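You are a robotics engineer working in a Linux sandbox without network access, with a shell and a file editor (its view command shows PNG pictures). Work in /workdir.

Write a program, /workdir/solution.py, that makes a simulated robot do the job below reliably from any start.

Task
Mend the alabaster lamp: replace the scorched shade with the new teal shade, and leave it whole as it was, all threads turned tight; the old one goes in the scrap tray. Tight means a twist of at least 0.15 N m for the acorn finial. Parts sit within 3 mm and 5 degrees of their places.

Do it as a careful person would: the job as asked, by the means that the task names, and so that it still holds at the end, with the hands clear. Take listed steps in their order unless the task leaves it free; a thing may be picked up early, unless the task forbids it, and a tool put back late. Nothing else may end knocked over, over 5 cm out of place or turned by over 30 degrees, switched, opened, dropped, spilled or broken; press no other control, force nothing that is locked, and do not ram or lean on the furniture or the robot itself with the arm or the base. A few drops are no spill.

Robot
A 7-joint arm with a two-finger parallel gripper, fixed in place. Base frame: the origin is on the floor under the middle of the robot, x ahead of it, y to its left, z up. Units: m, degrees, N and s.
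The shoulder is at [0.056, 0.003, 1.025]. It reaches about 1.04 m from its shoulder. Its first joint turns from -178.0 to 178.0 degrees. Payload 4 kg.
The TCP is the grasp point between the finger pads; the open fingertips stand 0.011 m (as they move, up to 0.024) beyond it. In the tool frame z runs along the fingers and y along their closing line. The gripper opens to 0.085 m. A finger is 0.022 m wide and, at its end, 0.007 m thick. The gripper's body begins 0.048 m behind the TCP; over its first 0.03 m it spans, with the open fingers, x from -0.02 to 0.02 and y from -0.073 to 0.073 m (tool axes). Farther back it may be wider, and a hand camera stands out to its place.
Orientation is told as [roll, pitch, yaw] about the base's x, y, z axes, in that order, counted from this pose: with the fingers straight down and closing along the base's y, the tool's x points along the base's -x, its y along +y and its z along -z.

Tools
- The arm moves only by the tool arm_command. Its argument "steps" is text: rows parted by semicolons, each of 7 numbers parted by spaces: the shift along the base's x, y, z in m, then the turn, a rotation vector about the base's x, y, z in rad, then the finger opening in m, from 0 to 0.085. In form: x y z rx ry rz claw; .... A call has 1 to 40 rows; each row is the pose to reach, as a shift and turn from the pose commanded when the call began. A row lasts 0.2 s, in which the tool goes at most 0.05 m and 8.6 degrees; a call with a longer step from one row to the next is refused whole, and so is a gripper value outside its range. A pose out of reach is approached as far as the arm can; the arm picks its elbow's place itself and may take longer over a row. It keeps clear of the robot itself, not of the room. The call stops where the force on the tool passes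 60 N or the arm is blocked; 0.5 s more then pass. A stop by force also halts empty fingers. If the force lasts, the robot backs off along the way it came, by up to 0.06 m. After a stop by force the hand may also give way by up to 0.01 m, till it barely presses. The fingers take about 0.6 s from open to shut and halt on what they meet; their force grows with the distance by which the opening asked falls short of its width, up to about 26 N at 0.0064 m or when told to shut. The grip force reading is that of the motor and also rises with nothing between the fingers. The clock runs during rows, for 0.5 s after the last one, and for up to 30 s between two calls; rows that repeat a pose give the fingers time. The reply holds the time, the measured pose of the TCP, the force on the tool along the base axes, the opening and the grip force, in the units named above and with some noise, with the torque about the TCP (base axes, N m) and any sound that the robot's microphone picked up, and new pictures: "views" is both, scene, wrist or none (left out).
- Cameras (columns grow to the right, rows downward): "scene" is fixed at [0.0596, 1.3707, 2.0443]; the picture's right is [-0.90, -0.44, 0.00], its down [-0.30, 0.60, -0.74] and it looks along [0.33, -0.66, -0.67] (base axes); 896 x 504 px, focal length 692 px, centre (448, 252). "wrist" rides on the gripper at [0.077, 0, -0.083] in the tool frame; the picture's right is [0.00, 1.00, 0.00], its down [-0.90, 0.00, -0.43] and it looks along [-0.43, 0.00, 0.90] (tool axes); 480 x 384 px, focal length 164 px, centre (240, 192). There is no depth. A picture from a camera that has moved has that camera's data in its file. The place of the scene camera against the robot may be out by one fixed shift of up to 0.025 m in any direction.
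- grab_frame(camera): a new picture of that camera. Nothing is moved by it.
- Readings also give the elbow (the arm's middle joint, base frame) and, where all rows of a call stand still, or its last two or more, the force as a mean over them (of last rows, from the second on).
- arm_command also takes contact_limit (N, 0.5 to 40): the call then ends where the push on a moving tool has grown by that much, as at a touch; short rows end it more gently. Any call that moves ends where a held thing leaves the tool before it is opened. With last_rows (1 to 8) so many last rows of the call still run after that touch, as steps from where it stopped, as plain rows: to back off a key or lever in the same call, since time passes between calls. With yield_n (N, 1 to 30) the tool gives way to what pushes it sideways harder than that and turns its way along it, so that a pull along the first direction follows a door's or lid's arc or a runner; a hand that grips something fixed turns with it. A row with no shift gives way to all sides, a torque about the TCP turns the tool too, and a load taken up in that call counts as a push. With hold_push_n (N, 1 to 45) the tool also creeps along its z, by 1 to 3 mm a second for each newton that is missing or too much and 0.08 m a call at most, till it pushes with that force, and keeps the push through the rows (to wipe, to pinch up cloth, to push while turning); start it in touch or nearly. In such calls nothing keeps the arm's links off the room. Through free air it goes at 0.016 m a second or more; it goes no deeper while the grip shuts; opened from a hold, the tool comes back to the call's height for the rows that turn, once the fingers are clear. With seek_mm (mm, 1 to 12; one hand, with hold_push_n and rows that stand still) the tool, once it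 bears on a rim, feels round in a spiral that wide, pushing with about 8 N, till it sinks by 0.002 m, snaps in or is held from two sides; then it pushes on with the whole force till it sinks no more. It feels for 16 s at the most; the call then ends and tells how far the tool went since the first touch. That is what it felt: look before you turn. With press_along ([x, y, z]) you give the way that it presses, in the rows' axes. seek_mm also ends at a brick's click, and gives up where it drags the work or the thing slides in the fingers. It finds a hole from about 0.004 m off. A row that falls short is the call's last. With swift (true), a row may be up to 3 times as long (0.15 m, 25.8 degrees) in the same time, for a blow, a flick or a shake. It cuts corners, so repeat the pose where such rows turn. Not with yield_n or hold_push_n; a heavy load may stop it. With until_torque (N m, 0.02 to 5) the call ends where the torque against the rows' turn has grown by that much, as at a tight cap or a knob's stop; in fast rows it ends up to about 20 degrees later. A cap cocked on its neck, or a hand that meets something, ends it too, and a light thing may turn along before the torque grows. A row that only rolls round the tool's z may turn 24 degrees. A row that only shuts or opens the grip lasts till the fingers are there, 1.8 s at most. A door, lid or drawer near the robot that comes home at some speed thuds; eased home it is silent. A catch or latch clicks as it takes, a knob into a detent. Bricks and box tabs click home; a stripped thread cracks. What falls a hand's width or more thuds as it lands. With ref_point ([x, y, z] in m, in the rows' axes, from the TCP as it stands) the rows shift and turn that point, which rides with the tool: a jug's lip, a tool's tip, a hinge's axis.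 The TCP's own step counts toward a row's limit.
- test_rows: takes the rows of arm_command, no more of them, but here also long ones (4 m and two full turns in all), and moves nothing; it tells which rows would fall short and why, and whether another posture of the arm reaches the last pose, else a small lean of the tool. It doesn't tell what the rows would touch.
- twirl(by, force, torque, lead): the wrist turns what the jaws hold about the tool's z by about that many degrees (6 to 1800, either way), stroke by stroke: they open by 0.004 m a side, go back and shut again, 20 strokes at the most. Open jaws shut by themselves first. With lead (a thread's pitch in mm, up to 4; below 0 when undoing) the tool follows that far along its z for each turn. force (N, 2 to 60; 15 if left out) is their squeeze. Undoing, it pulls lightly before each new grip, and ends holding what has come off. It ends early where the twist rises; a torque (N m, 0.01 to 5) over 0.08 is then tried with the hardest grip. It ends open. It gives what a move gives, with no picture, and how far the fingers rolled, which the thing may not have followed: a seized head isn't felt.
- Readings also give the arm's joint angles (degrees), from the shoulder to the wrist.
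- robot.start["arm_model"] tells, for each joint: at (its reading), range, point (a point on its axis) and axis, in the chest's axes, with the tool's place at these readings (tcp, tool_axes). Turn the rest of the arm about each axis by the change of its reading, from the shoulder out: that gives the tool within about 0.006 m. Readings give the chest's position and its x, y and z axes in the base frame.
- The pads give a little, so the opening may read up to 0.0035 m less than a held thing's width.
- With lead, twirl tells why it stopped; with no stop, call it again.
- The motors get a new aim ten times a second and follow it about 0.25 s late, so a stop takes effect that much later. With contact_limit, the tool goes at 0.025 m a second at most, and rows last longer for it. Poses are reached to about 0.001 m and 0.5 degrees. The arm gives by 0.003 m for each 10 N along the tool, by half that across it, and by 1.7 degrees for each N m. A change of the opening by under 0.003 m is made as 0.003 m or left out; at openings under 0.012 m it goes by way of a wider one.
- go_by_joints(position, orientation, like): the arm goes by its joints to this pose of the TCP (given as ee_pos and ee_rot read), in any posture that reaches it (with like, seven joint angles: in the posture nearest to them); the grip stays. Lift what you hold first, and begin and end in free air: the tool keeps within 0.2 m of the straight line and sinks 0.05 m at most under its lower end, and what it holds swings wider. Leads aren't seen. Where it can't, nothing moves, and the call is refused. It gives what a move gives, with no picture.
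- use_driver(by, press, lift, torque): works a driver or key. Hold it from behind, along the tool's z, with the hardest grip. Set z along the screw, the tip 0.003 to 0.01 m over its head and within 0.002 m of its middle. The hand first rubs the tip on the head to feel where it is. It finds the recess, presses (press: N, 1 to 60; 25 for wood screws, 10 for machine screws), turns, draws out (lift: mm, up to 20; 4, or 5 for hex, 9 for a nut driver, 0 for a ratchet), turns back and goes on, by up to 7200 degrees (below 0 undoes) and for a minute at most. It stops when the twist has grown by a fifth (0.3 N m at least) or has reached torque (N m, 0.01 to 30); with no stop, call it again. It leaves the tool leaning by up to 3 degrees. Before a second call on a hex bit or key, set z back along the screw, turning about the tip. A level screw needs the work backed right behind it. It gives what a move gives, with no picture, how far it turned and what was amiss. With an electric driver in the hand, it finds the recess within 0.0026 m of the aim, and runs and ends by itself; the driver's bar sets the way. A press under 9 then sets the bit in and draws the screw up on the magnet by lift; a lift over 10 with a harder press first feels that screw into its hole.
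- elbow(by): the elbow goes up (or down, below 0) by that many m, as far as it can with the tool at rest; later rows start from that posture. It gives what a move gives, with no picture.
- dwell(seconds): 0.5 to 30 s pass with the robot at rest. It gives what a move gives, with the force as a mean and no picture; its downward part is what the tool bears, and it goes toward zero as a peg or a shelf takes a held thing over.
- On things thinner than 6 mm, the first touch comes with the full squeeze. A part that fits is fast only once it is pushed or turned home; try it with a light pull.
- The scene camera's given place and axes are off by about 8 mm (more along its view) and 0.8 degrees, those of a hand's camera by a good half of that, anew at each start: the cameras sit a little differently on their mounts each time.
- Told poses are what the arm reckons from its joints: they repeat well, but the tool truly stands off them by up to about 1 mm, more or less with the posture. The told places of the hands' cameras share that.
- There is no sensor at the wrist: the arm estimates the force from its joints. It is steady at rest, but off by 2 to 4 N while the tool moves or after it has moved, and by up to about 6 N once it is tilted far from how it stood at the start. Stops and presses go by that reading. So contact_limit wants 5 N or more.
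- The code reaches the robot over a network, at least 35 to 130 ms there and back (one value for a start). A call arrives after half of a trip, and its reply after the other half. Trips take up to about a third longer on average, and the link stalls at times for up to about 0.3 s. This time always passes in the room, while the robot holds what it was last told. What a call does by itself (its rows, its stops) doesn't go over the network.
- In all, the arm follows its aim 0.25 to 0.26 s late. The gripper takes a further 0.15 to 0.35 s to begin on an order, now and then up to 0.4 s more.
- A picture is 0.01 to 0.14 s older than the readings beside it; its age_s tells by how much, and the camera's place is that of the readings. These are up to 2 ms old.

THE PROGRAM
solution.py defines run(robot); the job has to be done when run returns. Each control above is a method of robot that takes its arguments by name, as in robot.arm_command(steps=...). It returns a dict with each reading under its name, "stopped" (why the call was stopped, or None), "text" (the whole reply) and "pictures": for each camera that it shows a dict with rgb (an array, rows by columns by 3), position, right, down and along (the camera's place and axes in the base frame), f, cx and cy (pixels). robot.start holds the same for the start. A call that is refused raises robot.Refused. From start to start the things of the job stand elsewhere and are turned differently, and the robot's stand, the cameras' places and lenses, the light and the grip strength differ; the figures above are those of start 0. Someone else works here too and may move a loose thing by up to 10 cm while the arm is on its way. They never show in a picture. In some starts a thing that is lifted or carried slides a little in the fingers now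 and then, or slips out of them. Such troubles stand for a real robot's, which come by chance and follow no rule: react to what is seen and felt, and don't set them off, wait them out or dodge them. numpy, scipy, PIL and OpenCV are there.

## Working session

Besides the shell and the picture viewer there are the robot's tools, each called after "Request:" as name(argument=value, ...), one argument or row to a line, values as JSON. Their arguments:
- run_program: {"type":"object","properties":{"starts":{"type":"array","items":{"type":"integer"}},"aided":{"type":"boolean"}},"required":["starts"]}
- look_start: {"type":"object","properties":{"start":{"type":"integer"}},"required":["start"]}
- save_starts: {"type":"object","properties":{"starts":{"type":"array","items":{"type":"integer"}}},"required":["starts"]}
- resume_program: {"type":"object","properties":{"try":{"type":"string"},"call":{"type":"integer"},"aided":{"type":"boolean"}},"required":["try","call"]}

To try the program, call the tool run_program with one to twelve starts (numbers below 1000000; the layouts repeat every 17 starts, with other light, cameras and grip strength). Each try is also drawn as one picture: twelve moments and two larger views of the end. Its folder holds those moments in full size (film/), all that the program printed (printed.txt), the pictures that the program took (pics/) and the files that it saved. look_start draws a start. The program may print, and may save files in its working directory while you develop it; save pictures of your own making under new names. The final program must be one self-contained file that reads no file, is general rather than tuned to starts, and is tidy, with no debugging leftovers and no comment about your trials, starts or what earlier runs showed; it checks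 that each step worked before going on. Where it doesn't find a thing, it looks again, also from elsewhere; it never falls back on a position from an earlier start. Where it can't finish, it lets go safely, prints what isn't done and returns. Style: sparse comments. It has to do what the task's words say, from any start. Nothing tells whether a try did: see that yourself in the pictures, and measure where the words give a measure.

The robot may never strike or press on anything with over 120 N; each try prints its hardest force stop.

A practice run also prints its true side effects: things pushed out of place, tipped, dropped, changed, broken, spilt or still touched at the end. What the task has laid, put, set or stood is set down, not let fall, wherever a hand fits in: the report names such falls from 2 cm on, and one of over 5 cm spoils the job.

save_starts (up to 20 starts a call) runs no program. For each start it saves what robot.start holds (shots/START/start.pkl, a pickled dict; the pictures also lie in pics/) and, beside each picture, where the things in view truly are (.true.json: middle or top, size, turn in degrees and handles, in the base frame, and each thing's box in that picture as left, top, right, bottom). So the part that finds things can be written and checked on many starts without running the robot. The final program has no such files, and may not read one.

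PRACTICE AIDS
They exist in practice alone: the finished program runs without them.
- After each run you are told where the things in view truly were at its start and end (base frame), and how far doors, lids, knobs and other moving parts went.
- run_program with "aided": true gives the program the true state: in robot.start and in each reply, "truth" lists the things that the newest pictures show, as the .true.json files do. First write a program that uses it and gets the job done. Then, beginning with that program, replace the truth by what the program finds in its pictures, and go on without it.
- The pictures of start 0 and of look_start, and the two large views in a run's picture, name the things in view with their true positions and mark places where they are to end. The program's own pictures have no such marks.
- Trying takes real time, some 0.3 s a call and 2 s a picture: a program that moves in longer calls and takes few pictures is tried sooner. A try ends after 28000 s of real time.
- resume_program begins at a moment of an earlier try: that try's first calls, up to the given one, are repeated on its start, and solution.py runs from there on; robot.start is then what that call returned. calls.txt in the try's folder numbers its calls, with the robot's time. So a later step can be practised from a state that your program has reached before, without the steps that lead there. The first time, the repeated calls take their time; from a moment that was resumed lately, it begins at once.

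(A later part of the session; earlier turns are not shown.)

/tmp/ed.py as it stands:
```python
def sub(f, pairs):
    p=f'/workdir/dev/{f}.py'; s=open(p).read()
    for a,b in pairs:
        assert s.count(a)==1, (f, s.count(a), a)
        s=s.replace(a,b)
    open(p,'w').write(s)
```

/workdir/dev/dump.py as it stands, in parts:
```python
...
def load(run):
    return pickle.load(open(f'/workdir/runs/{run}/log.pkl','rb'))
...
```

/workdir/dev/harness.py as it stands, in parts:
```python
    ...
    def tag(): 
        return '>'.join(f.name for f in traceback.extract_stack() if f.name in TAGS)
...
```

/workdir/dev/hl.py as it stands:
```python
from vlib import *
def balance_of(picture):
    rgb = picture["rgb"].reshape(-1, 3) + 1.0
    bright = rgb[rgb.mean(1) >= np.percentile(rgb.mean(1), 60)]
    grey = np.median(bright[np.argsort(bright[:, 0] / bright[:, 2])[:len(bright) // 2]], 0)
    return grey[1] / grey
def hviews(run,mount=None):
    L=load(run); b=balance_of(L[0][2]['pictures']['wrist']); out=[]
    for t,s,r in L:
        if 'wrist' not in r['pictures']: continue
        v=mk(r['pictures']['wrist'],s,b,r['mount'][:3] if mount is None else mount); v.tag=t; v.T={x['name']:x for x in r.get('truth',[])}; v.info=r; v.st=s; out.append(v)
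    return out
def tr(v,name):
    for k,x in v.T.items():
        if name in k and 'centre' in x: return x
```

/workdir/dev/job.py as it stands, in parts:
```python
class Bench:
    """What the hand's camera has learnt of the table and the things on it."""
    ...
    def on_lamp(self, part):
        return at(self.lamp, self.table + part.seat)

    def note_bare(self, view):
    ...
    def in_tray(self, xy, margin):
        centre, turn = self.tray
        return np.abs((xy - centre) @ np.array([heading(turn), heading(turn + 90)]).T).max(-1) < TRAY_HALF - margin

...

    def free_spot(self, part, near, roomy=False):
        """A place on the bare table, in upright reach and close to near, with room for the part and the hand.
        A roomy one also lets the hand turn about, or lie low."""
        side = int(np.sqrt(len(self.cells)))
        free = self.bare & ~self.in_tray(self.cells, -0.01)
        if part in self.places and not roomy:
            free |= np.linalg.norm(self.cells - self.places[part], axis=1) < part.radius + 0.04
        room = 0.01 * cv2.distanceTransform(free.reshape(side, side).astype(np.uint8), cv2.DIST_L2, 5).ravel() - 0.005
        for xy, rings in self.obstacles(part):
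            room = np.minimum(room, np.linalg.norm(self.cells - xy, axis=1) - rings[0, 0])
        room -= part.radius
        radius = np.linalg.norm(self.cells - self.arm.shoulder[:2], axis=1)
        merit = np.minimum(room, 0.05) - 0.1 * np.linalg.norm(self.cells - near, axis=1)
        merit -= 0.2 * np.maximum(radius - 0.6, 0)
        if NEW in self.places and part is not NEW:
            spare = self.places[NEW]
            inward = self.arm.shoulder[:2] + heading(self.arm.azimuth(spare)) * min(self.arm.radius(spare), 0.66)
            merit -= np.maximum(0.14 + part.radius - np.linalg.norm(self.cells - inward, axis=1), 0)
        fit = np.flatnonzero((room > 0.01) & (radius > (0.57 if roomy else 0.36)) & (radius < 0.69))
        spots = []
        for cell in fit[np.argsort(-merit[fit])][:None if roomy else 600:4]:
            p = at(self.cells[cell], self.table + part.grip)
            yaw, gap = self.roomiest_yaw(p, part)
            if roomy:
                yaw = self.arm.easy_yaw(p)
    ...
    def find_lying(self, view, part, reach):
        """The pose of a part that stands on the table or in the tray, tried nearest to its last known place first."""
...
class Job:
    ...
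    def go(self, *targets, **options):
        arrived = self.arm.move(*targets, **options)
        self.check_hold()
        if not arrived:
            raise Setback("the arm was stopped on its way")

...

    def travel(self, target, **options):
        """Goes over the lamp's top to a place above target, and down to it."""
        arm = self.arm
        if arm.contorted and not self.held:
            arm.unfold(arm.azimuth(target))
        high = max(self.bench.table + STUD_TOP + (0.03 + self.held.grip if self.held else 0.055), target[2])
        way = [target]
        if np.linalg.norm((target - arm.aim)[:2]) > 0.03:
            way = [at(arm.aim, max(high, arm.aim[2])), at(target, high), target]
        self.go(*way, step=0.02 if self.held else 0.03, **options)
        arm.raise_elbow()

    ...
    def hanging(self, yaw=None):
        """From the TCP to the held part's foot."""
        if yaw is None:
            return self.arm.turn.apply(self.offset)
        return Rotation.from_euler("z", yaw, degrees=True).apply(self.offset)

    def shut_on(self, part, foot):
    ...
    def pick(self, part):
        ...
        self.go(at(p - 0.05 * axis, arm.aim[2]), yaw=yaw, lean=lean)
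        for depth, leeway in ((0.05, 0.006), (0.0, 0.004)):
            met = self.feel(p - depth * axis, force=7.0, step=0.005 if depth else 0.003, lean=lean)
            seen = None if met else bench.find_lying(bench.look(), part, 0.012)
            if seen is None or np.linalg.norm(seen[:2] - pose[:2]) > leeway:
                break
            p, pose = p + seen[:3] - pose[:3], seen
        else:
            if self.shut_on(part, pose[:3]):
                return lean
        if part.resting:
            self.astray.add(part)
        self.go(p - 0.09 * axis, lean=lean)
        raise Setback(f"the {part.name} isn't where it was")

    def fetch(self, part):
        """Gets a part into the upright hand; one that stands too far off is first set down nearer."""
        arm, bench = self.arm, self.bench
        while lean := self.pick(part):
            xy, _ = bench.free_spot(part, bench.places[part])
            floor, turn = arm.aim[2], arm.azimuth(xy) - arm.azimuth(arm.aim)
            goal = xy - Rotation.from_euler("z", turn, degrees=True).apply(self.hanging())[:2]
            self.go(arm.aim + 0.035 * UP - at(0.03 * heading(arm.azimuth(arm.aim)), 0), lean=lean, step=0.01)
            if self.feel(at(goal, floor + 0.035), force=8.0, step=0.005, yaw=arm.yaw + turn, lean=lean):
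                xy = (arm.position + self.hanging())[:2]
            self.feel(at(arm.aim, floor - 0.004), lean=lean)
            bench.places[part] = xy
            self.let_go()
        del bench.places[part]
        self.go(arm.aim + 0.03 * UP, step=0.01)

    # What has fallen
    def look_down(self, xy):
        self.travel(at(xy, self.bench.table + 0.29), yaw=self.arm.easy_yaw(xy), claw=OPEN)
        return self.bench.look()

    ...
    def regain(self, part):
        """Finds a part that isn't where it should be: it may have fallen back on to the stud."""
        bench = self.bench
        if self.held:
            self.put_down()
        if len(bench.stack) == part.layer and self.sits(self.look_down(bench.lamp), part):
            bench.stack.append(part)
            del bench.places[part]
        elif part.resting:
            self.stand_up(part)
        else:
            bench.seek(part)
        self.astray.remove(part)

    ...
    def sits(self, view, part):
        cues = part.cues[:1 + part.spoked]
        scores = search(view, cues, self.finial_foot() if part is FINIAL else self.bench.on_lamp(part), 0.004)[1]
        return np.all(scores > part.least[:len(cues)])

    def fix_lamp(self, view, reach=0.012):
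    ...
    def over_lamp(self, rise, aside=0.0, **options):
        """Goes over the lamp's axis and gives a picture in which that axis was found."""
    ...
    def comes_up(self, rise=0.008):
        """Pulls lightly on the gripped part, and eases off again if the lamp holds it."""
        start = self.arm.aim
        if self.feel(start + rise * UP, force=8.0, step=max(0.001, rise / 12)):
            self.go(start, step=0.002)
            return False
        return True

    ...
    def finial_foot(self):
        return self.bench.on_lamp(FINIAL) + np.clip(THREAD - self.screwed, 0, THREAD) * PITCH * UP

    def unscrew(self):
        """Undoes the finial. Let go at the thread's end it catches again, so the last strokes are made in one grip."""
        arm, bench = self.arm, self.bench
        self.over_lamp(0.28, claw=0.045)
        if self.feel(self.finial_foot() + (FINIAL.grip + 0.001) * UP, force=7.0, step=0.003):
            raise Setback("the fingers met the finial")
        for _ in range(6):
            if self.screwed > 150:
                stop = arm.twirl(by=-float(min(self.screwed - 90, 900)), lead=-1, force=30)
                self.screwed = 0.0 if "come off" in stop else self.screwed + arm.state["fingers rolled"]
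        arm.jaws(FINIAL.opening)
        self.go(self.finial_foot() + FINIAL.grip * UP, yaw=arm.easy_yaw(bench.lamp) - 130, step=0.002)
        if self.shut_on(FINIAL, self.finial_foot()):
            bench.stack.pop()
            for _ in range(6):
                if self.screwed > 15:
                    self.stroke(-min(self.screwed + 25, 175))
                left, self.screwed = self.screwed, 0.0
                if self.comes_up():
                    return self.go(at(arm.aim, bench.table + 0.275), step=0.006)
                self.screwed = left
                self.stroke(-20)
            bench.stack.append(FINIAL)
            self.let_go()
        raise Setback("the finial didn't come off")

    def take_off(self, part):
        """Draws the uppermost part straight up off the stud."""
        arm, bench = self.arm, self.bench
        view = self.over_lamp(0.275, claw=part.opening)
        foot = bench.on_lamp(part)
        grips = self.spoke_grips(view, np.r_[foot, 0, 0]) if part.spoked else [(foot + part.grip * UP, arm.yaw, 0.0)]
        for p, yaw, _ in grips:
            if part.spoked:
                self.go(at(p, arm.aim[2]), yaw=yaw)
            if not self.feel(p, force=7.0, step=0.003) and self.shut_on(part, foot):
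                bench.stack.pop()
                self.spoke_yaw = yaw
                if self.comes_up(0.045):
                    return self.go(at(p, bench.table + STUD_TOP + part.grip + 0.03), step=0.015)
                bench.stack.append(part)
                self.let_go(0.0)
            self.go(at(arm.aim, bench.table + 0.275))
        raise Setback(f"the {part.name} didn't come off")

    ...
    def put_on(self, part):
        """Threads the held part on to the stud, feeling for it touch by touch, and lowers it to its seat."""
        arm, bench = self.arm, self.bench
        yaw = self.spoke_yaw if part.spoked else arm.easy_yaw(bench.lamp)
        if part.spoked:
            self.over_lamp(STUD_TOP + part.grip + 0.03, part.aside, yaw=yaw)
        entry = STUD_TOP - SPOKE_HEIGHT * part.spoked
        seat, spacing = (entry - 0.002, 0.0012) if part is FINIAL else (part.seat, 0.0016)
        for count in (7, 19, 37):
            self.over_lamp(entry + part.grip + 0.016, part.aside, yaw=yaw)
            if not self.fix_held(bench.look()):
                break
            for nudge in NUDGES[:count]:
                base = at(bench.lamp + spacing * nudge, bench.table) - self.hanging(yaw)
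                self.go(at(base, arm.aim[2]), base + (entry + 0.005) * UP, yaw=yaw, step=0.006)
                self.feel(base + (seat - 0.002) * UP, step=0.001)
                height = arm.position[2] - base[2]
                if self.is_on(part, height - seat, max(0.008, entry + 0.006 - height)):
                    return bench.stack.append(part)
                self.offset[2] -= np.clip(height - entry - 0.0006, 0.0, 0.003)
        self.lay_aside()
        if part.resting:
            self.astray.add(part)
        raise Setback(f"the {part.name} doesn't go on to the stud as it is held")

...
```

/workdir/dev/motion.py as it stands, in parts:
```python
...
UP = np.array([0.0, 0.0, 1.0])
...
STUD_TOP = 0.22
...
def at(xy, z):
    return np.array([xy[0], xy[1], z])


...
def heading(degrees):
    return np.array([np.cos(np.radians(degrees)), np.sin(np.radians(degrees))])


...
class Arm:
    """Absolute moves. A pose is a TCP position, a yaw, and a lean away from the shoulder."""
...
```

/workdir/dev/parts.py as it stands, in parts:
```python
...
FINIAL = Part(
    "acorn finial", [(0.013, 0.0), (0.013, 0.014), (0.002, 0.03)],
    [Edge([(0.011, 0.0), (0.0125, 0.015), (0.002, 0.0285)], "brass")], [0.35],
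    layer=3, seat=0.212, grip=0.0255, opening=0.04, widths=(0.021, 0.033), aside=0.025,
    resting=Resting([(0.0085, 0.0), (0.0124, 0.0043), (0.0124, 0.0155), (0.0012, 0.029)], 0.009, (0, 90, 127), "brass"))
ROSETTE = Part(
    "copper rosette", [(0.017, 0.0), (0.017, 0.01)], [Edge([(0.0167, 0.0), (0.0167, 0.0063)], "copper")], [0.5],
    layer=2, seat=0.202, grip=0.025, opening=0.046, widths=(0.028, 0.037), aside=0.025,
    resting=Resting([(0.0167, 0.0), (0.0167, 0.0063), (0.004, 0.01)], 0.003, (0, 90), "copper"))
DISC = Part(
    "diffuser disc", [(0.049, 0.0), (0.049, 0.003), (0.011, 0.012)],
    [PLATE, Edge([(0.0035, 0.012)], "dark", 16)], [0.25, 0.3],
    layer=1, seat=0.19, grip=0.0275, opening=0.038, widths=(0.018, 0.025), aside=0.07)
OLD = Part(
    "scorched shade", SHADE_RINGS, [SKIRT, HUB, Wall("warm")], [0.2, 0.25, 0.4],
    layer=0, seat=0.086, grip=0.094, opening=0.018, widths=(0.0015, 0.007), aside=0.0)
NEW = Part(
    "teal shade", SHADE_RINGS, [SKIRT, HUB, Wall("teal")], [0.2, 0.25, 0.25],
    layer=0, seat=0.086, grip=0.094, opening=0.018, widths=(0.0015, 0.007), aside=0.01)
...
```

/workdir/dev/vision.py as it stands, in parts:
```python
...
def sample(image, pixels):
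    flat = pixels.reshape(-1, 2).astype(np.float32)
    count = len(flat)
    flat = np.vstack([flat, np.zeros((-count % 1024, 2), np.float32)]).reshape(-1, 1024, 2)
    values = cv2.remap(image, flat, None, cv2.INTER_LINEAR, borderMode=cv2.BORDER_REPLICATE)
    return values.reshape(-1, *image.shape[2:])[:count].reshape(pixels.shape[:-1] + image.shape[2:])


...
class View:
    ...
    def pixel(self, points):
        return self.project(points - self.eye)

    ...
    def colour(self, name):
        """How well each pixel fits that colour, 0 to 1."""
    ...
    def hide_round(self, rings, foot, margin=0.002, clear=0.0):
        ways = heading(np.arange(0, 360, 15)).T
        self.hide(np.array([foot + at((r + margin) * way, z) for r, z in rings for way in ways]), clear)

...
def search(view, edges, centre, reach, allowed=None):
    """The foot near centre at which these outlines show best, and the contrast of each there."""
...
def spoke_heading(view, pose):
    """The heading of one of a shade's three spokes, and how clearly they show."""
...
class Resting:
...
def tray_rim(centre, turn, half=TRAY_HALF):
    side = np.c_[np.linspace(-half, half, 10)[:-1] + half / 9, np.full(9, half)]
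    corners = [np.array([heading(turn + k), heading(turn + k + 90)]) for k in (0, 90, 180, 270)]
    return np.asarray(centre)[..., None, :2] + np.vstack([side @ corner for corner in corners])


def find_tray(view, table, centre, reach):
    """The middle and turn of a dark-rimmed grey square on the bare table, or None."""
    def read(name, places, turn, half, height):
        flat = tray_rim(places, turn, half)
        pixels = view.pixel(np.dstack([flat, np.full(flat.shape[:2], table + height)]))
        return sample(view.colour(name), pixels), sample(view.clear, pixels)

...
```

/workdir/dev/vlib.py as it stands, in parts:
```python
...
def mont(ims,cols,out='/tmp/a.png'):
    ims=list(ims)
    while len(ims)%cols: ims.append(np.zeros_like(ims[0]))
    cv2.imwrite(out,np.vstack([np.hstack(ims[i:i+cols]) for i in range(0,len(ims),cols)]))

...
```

View /workdir/runs/030_start20/film.png

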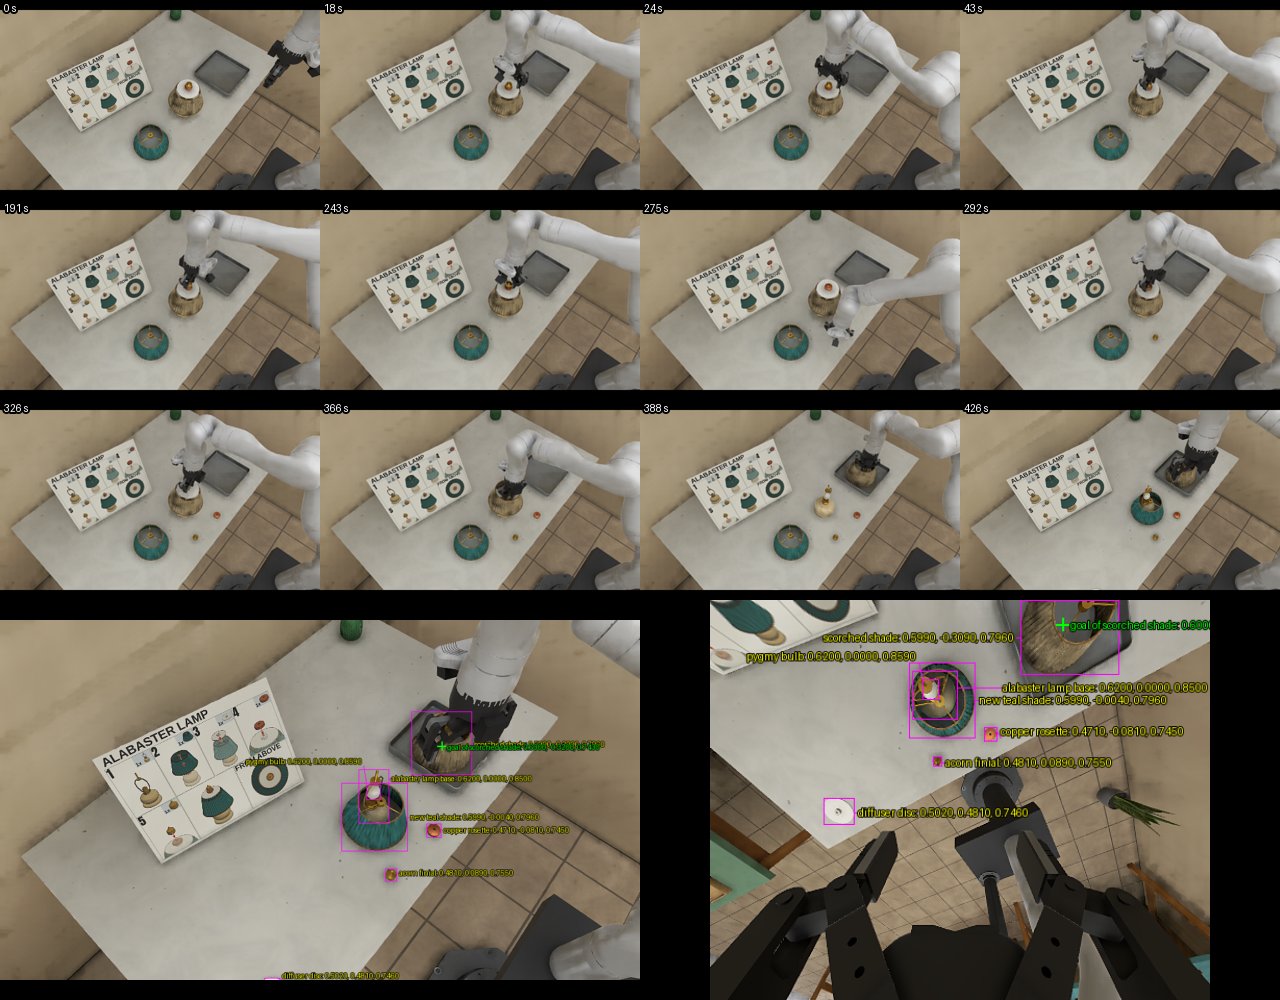

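```bash
cd /workdir/runs; awk '/rrose/{on=1} on' 030_start19/trace.txt | cut -c1-200 | head -42; echo ...; awk '/fdisc/{on=1} on' 030_start19/trace.txt | cut -c1-200 | head -70
```

```text
286 rrose:take_off>over_lamp  [0.6704, 0.1501, 1.0145] [0.3, 0.0, -165.9] w0.0462 F[-1.0, 0.1, 0.3]   
  pic 8 take_off>over_lamp
    fix_lamp: True [671.6, 151.6] err[0.6, 0.6] tilt0
290 rrose:take_off>feel  [0.6717, 0.1514, 0.9659] [0.3, -0.1, -165.8] w0.0462 F[0.5, -0.9, 0.8]   
292 rrose:take_off>shut_on  [0.6717, 0.1516, 0.9671] [0.3, 0.0, -166.3] w0.0337 F[0.4, -1.2, 0.8]   
295 rrose:take_off>comes_up>feel  [0.6718, 0.1519, 1.012] [0.3, 0.0, -166.3] w0.0337 F[-0.4, -0.2, -1.2]   
296 rrose:take_off  [0.6715, 0.1519, 1.0149] [0.3, 0.0, -166.3] w0.0337 F[-0.8, -0.5, -1.8]   
  pic 9 lay_aside
    find_lying: teal shade [734.2, 465.2, 739.7] tilt [0. 0.] err[-0.8, -0.8] tilt0
    free_spot: copper rosette [-141.7, -81.7] yaw -292
299 rrose:lay_aside>set_down  [0.577, 0.0978, 1.014] [0.0, 0.0, 110.4] w0.0 F[0.6, 0.3, 0.2] stopped in row 14: the held thing left the tool; the commanded pose is thud 
303 rrose:regain  [0.6715, 0.1521, 1.0296] [0.0, 0.2, -165.9] w0.0853 F[1.3, 0.2, 0.5]  thud, thud 
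  pic 10 regain
    sits: copper rosette False
303 rrose:regain>stand_up>spot  [0.6714, 0.1519, 1.0291] [0.0, 0.1, -166.0] w0.0853 F[1.4, 0.4, 0.6]   
  pic 11 regain>stand_up>spot
305 rrose:regain>stand_up>spot  [0.5764, 0.0977, 1.0288] [-0.1, 0.2, -169.1] w0.0853 F[1.1, 0.7, -0.2]   
  pic 12 regain>stand_up>spot
    find_lying: teal shade None
307 rrose:regain>stand_up>spot>overviews  [0.5762, 0.0981, 1.1846] [0.0, 0.2, -169.1] w0.0853 F[0.7, -0.9, -0.6]   
308 rrose:regain>stand_up>spot>overviews  [0.5095, 0.0803, 1.2249] [-1.9, 9.8, -179.9] w0.0853 F[0.2, 0.0, 0.6]   
  pic 13 regain>stand_up>spot>overviews
    find_lying: teal shade None
310 rrose:regain>stand_up>spot>overviews  [0.51, 0.0793, 1.2241] [-0.2, 0.1, -179.7] w0.0853 F[0.4, -0.1, 0.3]   
312 rrose:regain>stand_up>spot>overviews  [0.4804, 0.3208, 1.1737] [-6.1, 7.9, 179.8] w0.0853 F[0.3, -0.7, 0.2]   
  pic 14 regain>stand_up>spot>overviews
    find_lying: teal shade [728.3, 465.1, 754.7] tilt [0. 0.] err[-6.7, -0.9] tilt0
313 rrose:regain>stand_up>spot>overviews  [0.4803, 0.3205, 1.1745] [-0.3, -0.1, -179.7] w0.0853 F[1.0, 0.6, 0.9]   
318 rrose:regain>stand_up>spot>overviews  [0.5102, -0.2002, 1.1744] [4.2, 9.0, -179.5] w0.0853 F[0.9, 0.2, -0.5]   
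  pic 15 regain>stand_up>spot>overviews
    find_lying: teal shade None
319 rrose:regain>stand_up>spot>overviews  [0.5107, -0.2, 1.1738] [-0.1, 0.0, -179.8] w0.0853 F[0.6, 0.6, 0.5]   
323 rrose:regain>stand_up>spot>overviews  [0.5997, 0.0996, 1.1446] [-1.8, 9.7, 179.8] w0.0853 F[0.4, 0.0, -0.8]   
  pic 16 regain>stand_up>spot>overviews
    find_lying: teal shade [734.8, 467.8, 739.7] tilt [0. 0.] err[-0.2, 1.8] tilt0
325 rdisc:take_off>over_lamp  [0.6717, 0.1514, 1.0145] [0.1, 0.0, -166.0] w0.0377 F[1.9, 0.9, -0.8]   
  pic 17 take_off>over_lamp
    fix_lamp: True [671.2, 151.6] err[0.2, 0.6] tilt0
330 rdisc:take_off>feel  [0.6718, 0.1516, 0.9573] [0.1, 0.2, -166.0] w0.0377 F[1.5, 0.7, -0.6]   
332 rdisc:take_off>shut_on  [0.6718, 0.1516, 0.9571] [0.1, 0.2, -166.0] w0.0218 F[1.5, 0.7, -0.6]   
335 rdisc:take_off>comes_up>feel  [0.6716, 0.1521, 1.0017] [0.1, 0.2, -166.0] w0.0218 F[1.6, 0.3, -2.5]   
336 rdisc:take_off  [0.6717, 0.1512, 1.017] [0.1, 0.1, -166.0] w0.0218 F[0.7, 1.3, -0.7]   
...
521 fdisc:fetch>pick  [0.5195, 0.031, 0.8897] [0.0, -0.1, 153.8] w0.0381 F[-0.3, 1.4, 1.8]   
  pic 44 fetch>pick
    find_lying: diffuser disc [519.4, 31.4, 739.7] tilt [0. 0.] err[-0.6, 1.4] tilt0
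522 fdisc:fetch>pick  [0.519, 0.0315, 0.89] [-0.1, -0.1, 153.8] w0.0381 F[0.3, 1.2, 1.7]   
525 fdisc:fetch>pick>feel  [0.5195, 0.0315, 0.8176] [0.0, -0.1, 153.8] w0.0381 F[1.4, -0.1, 0.3]   
  pic 45 fetch>pick
    find_lying: diffuser disc [519.7, 31.1, 739.7] tilt [0. 0.] err[-0.3, 1.1] tilt0
529 fdisc:fetch>pick>feel  [0.5198, 0.0312, 0.7673] [0.0, -0.1, 153.8] w0.0381 F[0.1, 0.7, 2.2]   
  pic 46 fetch>pick
    find_lying: diffuser disc [519.6, 30.6, 739.7] tilt [0. 0.] err[-0.4, 0.6] tilt0
531 fdisc:fetch>pick>shut_on  [0.5199, 0.0313, 0.7676] [0.0, -0.1, 154.1] w0.0218 F[0.2, 0.6, 1.9]   
532 fdisc:fetch  [0.5193, 0.0311, 0.798] [-0.1, 0.0, 154.1] w0.0 F[0.6, 0.0, 0.7] stopped in row 4: the held thing left the tool; the commanded pose is   
536 fdisc:regain  [0.6703, 0.1516, 1.0302] [-0.1, -0.1, -165.9] w0.0853 F[-0.1, -0.5, -0.1]   
  pic 47 regain
    sits: diffuser disc True
538 fdisc:take_off>over_lamp  [0.6716, 0.1513, 1.0144] [-0.4, 0.1, -165.9] w0.0384 F[0.5, -0.1, 0.6]   
  pic 48 take_off>over_lamp
    fix_lamp: False [671.3, 151.5] err[0.3, 0.5] tilt0
    fix_lamp: False [671.3, 151.5] err[0.3, 0.5] tilt0
539 fdisc:take_off>over_lamp  [0.6569, 0.148, 1.0137] [-0.1, -0.2, -165.9] w0.0384 F[0.8, 0.2, 0.3]   
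  pic 49 take_off>over_lamp
    fix_lamp: False [671.3, 151.5] err[0.3, 0.5] tilt0
    fix_lamp: False [671.3, 151.5] err[0.3, 0.5] tilt0
540 fdisc:take_off>over_lamp  [0.6421, 0.1444, 1.0149] [-0.1, -0.1, -165.9] w0.0384 F[1.8, 0.2, 0.6]   
  pic 50 take_off>over_lamp
    fix_lamp: False [671.3, 151.5] err[0.3, 0.5] tilt0
    fix_lamp: False [671.3, 151.5] err[0.3, 0.5] tilt0
542 fdisc:take_off>over_lamp  [0.6278, 0.1413, 1.0148] [-0.1, -0.1, -165.9] w0.0384 F[0.8, 0.3, 0.3]   
  pic 51 take_off>over_lamp
    fix_lamp: True [683.9, 155.4] err[12.9, 4.4] tilt0
543 fdisc:withdraw  [0.6272, 0.1409, 1.0547] [-0.1, -0.1, -165.8] w0.0384 F[-0.3, 0.5, 0.7]   
545 fdisc:withdraw  [0.4675, 0.1008, 1.1741] [-0.1, -0.1, -165.9] w0.0853 F[0.5, 0.7, 1.3]   
```

View /workdir/runs/030_start19/film.png

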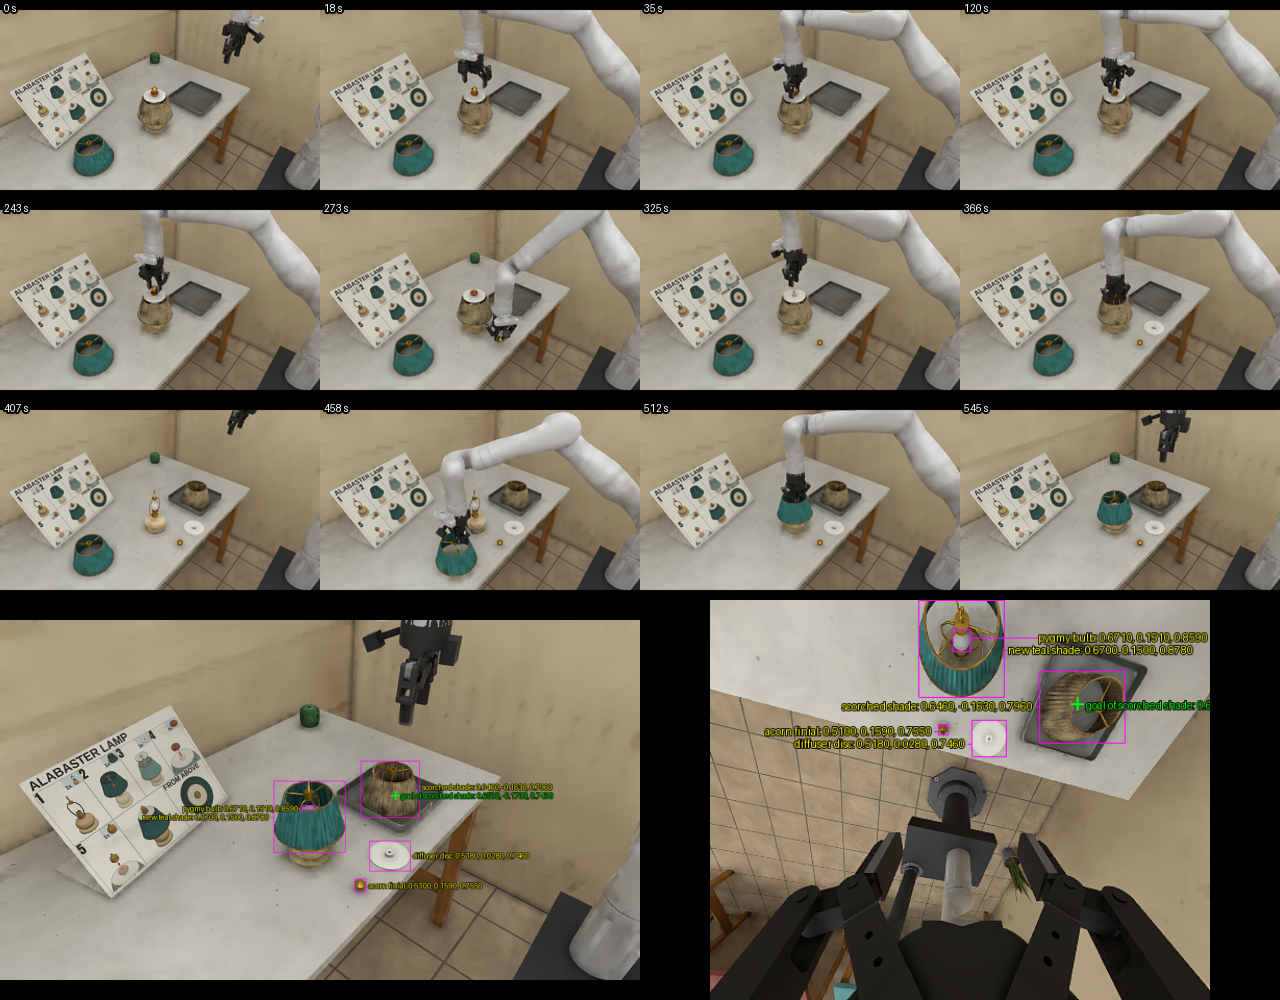

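```bash
cd /workdir/runs; for f in 02[0-9]_start*/trace.txt 01*_start*/trace.txt 030*/trace.txt; do grep -H "left the tool" $f | sed 's/trace.txt://; s/stopped in row.*pose is//; s/F\[[^]]*\]//' | cut -c1-150; done; echo; awk '/left the tool/{c=6} c&&c--' 030_start33/trace.txt | cut -c1-170; grep "study:" 030_start33/trace.txt 030_start23/trace.txt | cut -c1-170
```

```text
023_start0/326 rrose:lay_aside>set_down>feel  [0.4601, 0.1798, 0.8156] [-0.2, -0.2, -36.0] w0.0    
023_start0/617 frose:put_on>lay_aside>set_down  [0.509, 0.3162, 0.9197] [0.1, -0.2, -84.9] w0.0   thud 
023_start15/294 rrose:take_off  [0.72, 0.0507, 1.0135] [0.0, 0.0, -175.6] w0.0097     
023_start15/304 rrose:fetch>pick  [0.7211, 0.0512, 0.9716] [0.1, -1.3, -175.5] w0.0476     
023_start5/538 frose:put_on>over_lamp  [0.5586, 0.2071, 0.878] [0.2, 0.4, -117.5] w0.0092     
023_start9/261 rfini:unscrew  [0.52, 0.1483, 1.0152] [0.2, -0.2, -62.0] w0.0    thud 
026_start15/331 rdisc:take_off>comes_up>feel  [0.7199, 0.0517, 1.0025] [0.1, 0.0, -175.3] w0.0    
027_start0/376 :fetch  [0.4499, 0.32, 0.7961] [0.0, -0.1, -140.5] w0.0     
027_start5/259 :unscrew  [0.571, 0.0506, 1.0115] [0.0, 0.0, 170.7] w0.0     
029_start0/699 :fetch  [0.5905, -0.3799, 0.7949] [-0.2, 0.0, 144.5] w0.0     
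029_start0/1295 :regain>stand_up  [0.6103, -0.3793, 0.8687] [-0.2, -0.3, 145.3] w0.0    thud 
029_start5/667 :  [0.4588, 0.4553, 0.8957] [-0.1, -0.1, -131.2] w0.0     
016_start6/542 ffini:put_on>over_lamp  [0.4303, -0.0279, 0.8509] [0.0, -0.1, 65.9] w0.0     
030_start19/299 rrose:lay_aside>set_down  [0.577, 0.0978, 1.014] [0.0, 0.0, 110.4] w0.0   thud 
030_start19/532 fdisc:fetch  [0.5193, 0.0311, 0.798] [-0.1, 0.0, 154.1] w0.0     
030_start23/294 rrose:take_off>comes_up>feel  [0.5696, 0.0533, 0.9926] [0.2, -0.2, -174.2] w0.0     
030_start33/265 rfini:unscrew  [0.5694, 0.0499, 1.0153] [-0.2, 0.2, 170.6] w0.0     
030_start33/647 ffini:put_on>over_lamp  [0.4233, 0.4646, 0.8714] [-0.3, 0.2, -127.8] w0.0     
030_start33/831 ffini:regain>stand_up  [0.5298, 0.3396, 0.9567] [-0.4, 0.1, -143.7] w0.0   thud 

265 rfini:unscrew  [0.5694, 0.0499, 1.0153] [-0.2, 0.2, 170.6] w0.0 F[-0.4, 0.1, -0.9] stopped in row 4: the held thing left the tool; the commanded pose is   
266 rfini:regain  [0.5697, 0.0502, 1.0305] [-0.1, 0.2, -174.3] w0.0851 F[-0.7, -0.2, -1.8]  thud 
  pic 6 regain
    sits: acorn finial False
267 rfini:regain>stand_up>spot  [0.5695, 0.05, 1.0304] [-0.1, 0.1, -174.5] w0.0851 F[-0.8, -0.1, -2.4]   
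  pic 7 regain>stand_up>spot
647 ffini:put_on>over_lamp  [0.4233, 0.4646, 0.8714] [-0.3, 0.2, -127.8] w0.0 F[-1.3, -1.1, -0.3] stopped in row 4: the held thing left the tool; the commanded pose is   
652 ffini:regain  [0.5659, 0.0505, 1.0304] [-0.6, 0.3, -174.0] w0.0851 F[0.0, -0.1, -1.6]   
  pic 43 regain
    sits: acorn finial False
656 ffini:regain>stand_up>spot  [0.4226, 0.4648, 1.03] [-0.3, 0.3, -127.8] w0.0851 F[0.2, -0.8, 0.3]   
  pic 44 regain>stand_up>spot
831 ffini:regain>stand_up  [0.5298, 0.3396, 0.9567] [-0.4, 0.1, -143.7] w0.0 F[1.3, -0.8, -1.2] stopped in row 20: the held thing left the tool; the commanded pose is thu
834 ffini:regain  [0.5657, 0.0497, 1.0302] [-0.3, 0.4, -174.0] w0.0851 F[0.8, 0.6, -1.1]   
836 ffini:regain elbow [0.5657, 0.0502, 1.031] [-0.3, 0.2, -173.9] w0.0851 F[-0.1, -0.7, -0.6]   
  pic 52 regain
    sits: acorn finial False
839 ffini:regain>stand_up>spot  [0.5286, 0.3395, 1.0297] [-0.6, 0.0, -143.7] w0.0851 F[-0.5, -0.1, -1.3]   
030_start33/trace.txt:    study: acorn finial at [728.3, 327.4, 740.3] [727.8, 324.6, 752.7] axis [0.77 0.64 0.  ] truth [0.733, 0.329, 0.753] 90
030_start33/trace.txt:    study: acorn finial at [422.0, 463.9, 740.3] [422.9, 463.8, 749.3] axis [0. 0. 1.] truth [0.424, 0.464, 0.755] 0
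030_start33/trace.txt:    study: acorn finial at [370.9, 469.9, 740.3] [373.2, 469.8, 754.1] axis [-0.75  0.27 -0.6 ] truth [0.37, 0.471, 0.751] 127
030_start33/trace.txt:    study: acorn finial at [584.1, 264.3, 740.3] [583.2, 262.8, 752.7] axis [0.87 0.5  0.  ] truth [0.589, 0.265, 0.753] 90
030_start33/trace.txt:    study: acorn finial at [464.0, 322.1, 740.3] [466.3, 321.9, 754.1] axis [-0.8  0.  -0.6] truth [0.463, 0.322, 0.751] 127
030_start33/trace.txt:    study: acorn finial at [574.9, 263.3, 740.3] [574.1, 261.8, 752.7] axis [0.87 0.5  0.  ] truth [0.58, 0.264, 0.753] 90
030_start33/trace.txt:    study: acorn finial at [519.9, 346.3, 740.3] [520.6, 346.1, 749.3] axis [0. 0. 1.] truth [0.522, 0.346, 0.755] 0
```

```bash
cd /workdir/runs; for s in 17 18 21 33; do echo == $s; grep -E "twirl|stroke|is_on" 030_start$s/trace.txt | grep -E "twirl|is_on:|ffini" | tail -12 | sed 's/F\[[^]]*\]//' | cut -c1-200; done
```

```text
== 17
    is_on: False short 17.9
    is_on: True short -0.0
620 ffini:put_on>is_on>stroke  [0.6175, 0.1972, 0.9828] [0.0, 0.0, -160.4] w0.0247    
624 ffini:put_on>is_on>stroke  [0.6181, 0.1985, 0.9828] [-0.2, -0.3, 59.6] w0.0247    
625 ffini:put_on>is_on>stroke  [0.6181, 0.1985, 0.9828] [-0.3, -0.3, 59.5] w0.0247    
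627 ffini:put_on>is_on>comes_up>feel  [0.6181, 0.1984, 0.9828] [-0.1, 0.1, 59.4] w0.0247  stopped in row 7: the force on the tool changed by as much as was aske  
628 ffini:put_on>is_on>comes_up  [0.6178, 0.1983, 0.9828] [-0.2, 0.0, 59.3] w0.0247    
    is_on: True short -0.2
688 ffini:screw twirl [0.619, 0.1971, 0.9811] [0.0, -0.3, 18.8] w0.0384    760.0
748 ffini:screw twirl [0.6191, 0.1974, 0.9797] [-0.4, 0.2, 28.4] w0.0384    710.0
812 ffini:screw twirl [0.6193, 0.1972, 0.9785] [0.6, 0.3, -174.8] w0.0384  the twist at the wrist rose to the torque asked for  553.0
824 ffini:screw twirl [0.6191, 0.1971, 0.9786] [0.4, 0.2, -175.7] w0.0384  the twist at the wrist rose to the torque asked for  1.0
== 18
    is_on: True short 0.0
    is_on: True short -0.1
521 ffini:put_on>is_on>stroke  [0.5691, 0.1999, 0.9839] [0.1, 0.0, -158.4] w0.0267    
526 ffini:put_on>is_on>stroke  [0.5694, 0.2002, 0.9837] [0.0, -0.2, 61.3] w0.0267    
526 ffini:put_on>is_on>stroke  [0.5694, 0.2003, 0.9837] [-0.1, -0.2, 61.2] w0.0267    
528 ffini:put_on>is_on>comes_up>feel  [0.5696, 0.2003, 0.9837] [0.0, -0.3, 61.4] w0.0267  stopped in row 7: the force on the tool changed by as much as was aske  
529 ffini:put_on>is_on>comes_up  [0.5695, 0.2003, 0.9837] [-0.1, -0.3, 61.4] w0.0267    
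    is_on: True short 0.0
589 ffini:screw twirl [0.5704, 0.1995, 0.9832] [0.3, -0.6, 11.0] w0.0409    770.0
649 ffini:screw twirl [0.5694, 0.1996, 0.9818] [-0.3, -0.7, 10.5] w0.0403    720.0
704 ffini:screw twirl [0.5693, 0.1993, 0.9799] [-0.7, -0.1, 69.0] w0.0403  the twist at the wrist rose to the torque asked for  502.0
716 ffini:screw twirl [0.5693, 0.1992, 0.98] [-0.5, 0.0, 67.8] w0.0384  the twist at the wrist rose to the torque asked for  0.0
== 21
    is_on: False short 17.7
    is_on: True short -0.3
580 ffini:put_on>is_on>stroke  [0.6694, 0.2, 0.982] [0.0, 0.1, -161.8] w0.0256    
585 ffini:put_on>is_on>stroke  [0.6702, 0.2001, 0.9818] [0.1, 0.1, 58.1] w0.0252    
586 ffini:put_on>is_on>stroke  [0.6702, 0.2001, 0.9818] [0.1, 0.1, 58.1] w0.0252    
587 ffini:put_on>is_on>comes_up>feel  [0.6701, 0.2, 0.9818] [0.1, 0.1, 58.3] w0.0252  stopped in row 6: the force on the tool changed by as much as was aske  
588 ffini:put_on>is_on>comes_up  [0.6701, 0.2, 0.9818] [0.1, 0.1, 58.3] w0.0252    
    is_on: True short -0.9
648 ffini:screw twirl [0.6699, 0.1999, 0.9794] [0.0, 0.1, 28.2] w0.0385    750.0
709 ffini:screw twirl [0.6694, 0.1999, 0.9778] [0.1, 0.0, 28.1] w0.0385    720.0
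773 ffini:screw twirl [0.6699, 0.1997, 0.977] [-0.7, -0.8, -178.3] w0.0385  the twist at the wrist rose to the torque asked for  553.0
786 ffini:screw twirl [0.6699, 0.1997, 0.9769] [-0.6, -0.7, 178.3] w0.0385  the twist at the wrist rose to the torque asked for  1.0
== 33
    is_on: True short 0.6
    is_on: True short -0.2
1117 ffini:put_on>is_on>stroke  [0.567, 0.0504, 0.9837] [-0.4, 0.1, -173.9] w0.0256    
1121 ffini:put_on>is_on>stroke  [0.568, 0.0512, 0.9836] [-0.6, 0.0, 46.1] w0.0256    
1122 ffini:put_on>is_on>stroke  [0.5679, 0.0511, 0.9836] [-0.6, 0.0, 46.0] w0.0256    
1124 ffini:put_on>is_on>comes_up>feel  [0.5675, 0.0507, 0.9837] [-0.6, 0.2, 45.9] w0.0256  stopped in row 7: the force on the tool changed by as much as was aske  
1125 ffini:put_on>is_on>comes_up  [0.5675, 0.0504, 0.9837] [-0.6, 0.1, 45.9] w0.0256    
    is_on: True short -0.2
1186 ffini:screw twirl [0.5679, 0.0498, 0.983] [-0.1, 0.4, -14.2] w0.0383    780.0
1245 ffini:screw twirl [0.5678, 0.0497, 0.9814] [0.6, 0.3, -14.6] w0.0383    720.0
1301 ffini:screw twirl [0.5685, 0.0499, 0.9803] [0.3, -0.9, 38.3] w0.0383  the twist at the wrist rose to the torque asked for  513.0
1313 ffini:screw twirl [0.5686, 0.05, 0.9804] [0.2, -0.9, 37.5] w0.0383  the twist at the wrist rose to the torque asked for  0.0
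```

```bash
cd /workdir/dev; ls ../shots | head -3; cat > t25.py <<'E'
from hl import *
import glob,os
rows={}
for d in sorted(glob.glob('../runs/030_*')+glob.glob('../runs/026_*')):
    for v in hviews(os.path.basename(d)):
        lamp,table=v.info['lamp'],v.info['table']
        if table is None or np.linalg.norm(v.tcp[:2]-lamp)>0.02 or not 0.26<v.tcp[2]-table<0.3 or v.st['grip_width']<0.015 : continue
        if 'put_on' in v.tag or 'lay_aside' in v.tag: continue
        t=tr(v,'disc'); on=t is not None and t['centre'][2]>0.93
        sc=search(v,DISC.cues[:1],at(lamp,table+DISC.seat),0.004)
        ring=np.array([sc[0]+at(r*heading(a),0.003) for r in (0.03,0.04) for a in range(0,360,5)]); px=v.pixel(ring); ok=sample(v.clear,px)>0.9
        w=sample(v.colour('metal'),px)[ok]; b=sample(v.colour('bare'),px)[ok]
        cl=spoke_heading(v,np.r_[at(lamp,table+OLD.seat),0,0])[1]
        rows.setdefault(on,[]).append((sc[1][0],w.mean(),b.mean(),cl))
for k,r in rows.items():
    r=np.array(r); print(k,len(r),r.min(0).round(2),r.max(0).round(2))
E
python3 t25.py
```

```text
0
1
10
True 77 [0.69 0.   0.91 1.16] [0.87 0.08 1.   8.44]
False 20 [ 0.05  0.08  0.28 25.97] [ 0.26  0.38  0.48 42.78]
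```

```bash
cd /workdir/dev; cat > blib.py <<'E'
from hl import *
import glob,os
exec(open('/workdir/dev/job.py').read())
class FR:
    start=pickle.load(open(sorted(glob.glob('/workdir/shots/*/start.pkl'))[0],'rb'))
def bench_of(run):
    V=hviews(run); last=V[-1].info
    v0=V[0]; info=V[6].info
    v0.eye=v0.eye+info['mount']@v0.axes
    b=Bench(FR,Arm(FR)); b.table,b.lamp=info['table'],info['lamp']
    b.tray=find_tray(v0,b.table,b.lamp,0.6); b.places[NEW]=b.lamp; b.find_lying(v0,NEW,0.7); b.note_bare(v0)
    return b,V
def bmap(b,marks=(),S=2):
    side=int(np.sqrt(len(b.cells))); im=cv2.cvtColor((b.bare.reshape(side,side)*200).astype(np.uint8),cv2.COLOR_GRAY2BGR)
    im=cv2.resize(im,None,fx=S,fy=S,interpolation=0)
    P=lambda xy: tuple(int(round(x)) for x in ((np.array(xy)-b.cells[0])/0.01*S+S/2)[::-1])
    cv2.circle(im,P(b.lamp),int(8.3*S),(0,140,255),1); cv2.circle(im,P(b.arm.shoulder[:2]),69*S,(255,0,255),1)
    for xy in tray_rim(*b.tray): cv2.circle(im,P(xy),1,(255,0,0),-1)
    for p,xy in b.places.items(): cv2.circle(im,P(xy),max(2,int(p.radius*100*S)),(0,160,0) if p.spoked else (0,0,255),1)
    for xy in marks: cv2.circle(im,P(xy),3,(255,255,0),-1)
    return np.ascontiguousarray(im[::-1,::-1])
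E
cat > t26.py <<'E'
from blib import *
ims=[]
for d in sorted(glob.glob('../runs/030_*'))[:8]:
    b,V=bench_of(os.path.basename(d))
    for p in (FINIAL,ROSETTE,DISC):
        v=[v for v in V if v.tag.startswith('r'+p.name.split()[-1][:4]) and 'lay_aside' in v.tag]
        if v: v[0].hide_round(p.rings,v[0].tcp-p.grip*UP); b.note_bare(v[0])
        b.places[p]=b.free_spot(p,b.lamp)[0]
    ims.append(bmap(b))
mont(ims,4)
E
python3 t26.py
```

```text
(no output)
```

View /tmp/a.png

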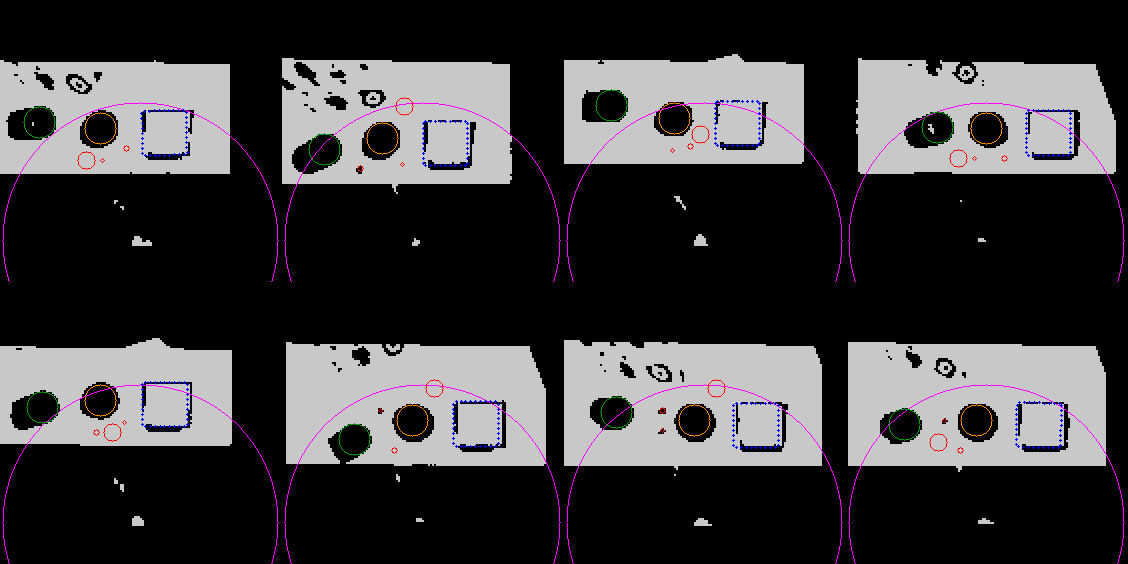

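```bash
cd /workdir/dev; cat > /tmp/e2.py <<'E'
exec(open('/tmp/ed.py').read())
sub('job',[
('''    def free_spot(self, part, near, roomy=False):
        """A place on the bare table, in upright reach and close to near, with room for the part and the hand.
        A roomy one also lets the hand turn about, or lie low."""
        side = int(np.sqrt(len(self.cells)))
        free = self.bare & ~self.in_tray(self.cells, -0.01)
        if part in self.places and not roomy:
            free |= np.linalg.norm(self.cells - self.places[part], axis=1) < part.radius + 0.04
        room = 0.01 * cv2.distanceTransform(free.reshape(side, side).astype(np.uint8), cv2.DIST_L2, 5).ravel() - 0.005
''','''    def as_image(self, marked):
        side = int(np.sqrt(len(self.cells)))
        return marked.reshape(side, side).astype(np.uint8)

    def depth_in(self, marked):
        """How far each cell lies from the border of the marked ones."""
        return 0.01 * cv2.distanceTransform(self.as_image(marked), cv2.DIST_L2, 5).ravel() - 0.005

    def table_top(self):
        labels = cv2.connectedComponents(self.as_image(self.bare))[1]
        top = self.as_image(labels == np.argmax(np.bincount(labels.ravel(), self.bare)))
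        return cv2.fillConvexPoly(top, cv2.convexHull(cv2.findNonZero(top)), 1)

    def vacate(self, part):
        """Counts the place of a part that has been taken up as bare."""
        xy = self.places.pop(part)
        self.bare |= (np.linalg.norm(self.cells - xy, axis=1) < part.radius + 0.04) & (self.table_top().ravel() > 0)

    def free_spot(self, part, near, roomy=False):
        """A place on the bare table, in upright reach and close to near, with room for the part and the hand.

        What can roll is kept from the table's edge. A roomy place also lets the hand turn about, or lie low."""
        room = self.depth_in(self.bare & ~self.in_tray(self.cells, -0.01))
'''),
('''        merit -= 0.2 * np.maximum(radius - 0.6, 0)
''','''        merit -= 0.2 * np.maximum(radius - 0.6, 0)
        if part.resting:
            merit += 0.5 * np.minimum(self.depth_in(self.table_top()), 0.2)
'''),
('''            if self.shut_on(part, pose[:3]):
                return lean
''','''            if self.shut_on(part, pose[:3]):
                bench.vacate(part)
                return lean
'''),
('''            xy, _ = bench.free_spot(part, bench.places[part])
''','''            xy, _ = bench.free_spot(part, (arm.position + self.hanging())[:2])
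'''),
('''        del bench.places[part]
        self.go(arm.aim + 0.03 * UP, step=0.01)
''','''        self.go(arm.aim + 0.03 * UP, step=0.01)
'''),
('''        if len(bench.stack) == part.layer and self.sits(self.look_down(bench.lamp), part):
''','''        over_stud = len(bench.stack) == part.layer and np.linalg.norm(bench.places[part] - bench.lamp) < 0.04
        if over_stud and self.sits(self.look_down(bench.lamp), part):
'''),
('''        cues = part.cues[:1 + part.spoked]
        scores = search(view, cues, self.finial_foot() if part is FINIAL else self.bench.on_lamp(part), 0.004)[1]
        return np.all(scores > part.least[:len(cues)])
''','''        cues = part.cues[:1 + part.spoked]
        scores = search(view, cues, self.finial_foot() if part is FINIAL else self.bench.on_lamp(part), 0.004)[1]
        return np.all(scores > (0.45 if part is DISC else part.least[:len(cues)]))
'''),
('''        high = max(self.bench.table + STUD_TOP + (0.03 + self.held.grip if self.held else 0.055), target[2])
''','''        high = max(self.clear_height(), target[2])
'''),
('''    def travel(self, target, **options):
''','''    def clear_height(self):
        """The least height of the TCP at which the hand and what it holds pass over the stud."""
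        part = self.held
        return self.bench.table + STUD_TOP + (part.grip + (0.03 if part.spoked else 0.008) if part else 0.055)

    def travel(self, target, **options):
'''),
('''                    return self.go(at(arm.aim, bench.table + 0.275), step=0.006)
''','''                    return self.go(at(arm.aim, self.clear_height()), step=0.006)
'''),
('''                if self.comes_up(0.045):
                    return self.go(at(p, bench.table + STUD_TOP + part.grip + 0.03), step=0.015)
''','''                if self.comes_up(min(self.clear_height() - p[2], 0.045)):
                    return self.go(at(p, self.clear_height()), step=0.015)
'''),
('''            self.over_lamp(STUD_TOP + part.grip + 0.03, part.aside, yaw=yaw)
''','''            self.over_lamp(self.clear_height() - bench.table, part.aside, yaw=yaw)
'''),
])
E
python3 /tmp/e2.py; python3 t26.py
```

```text
(no output)
```

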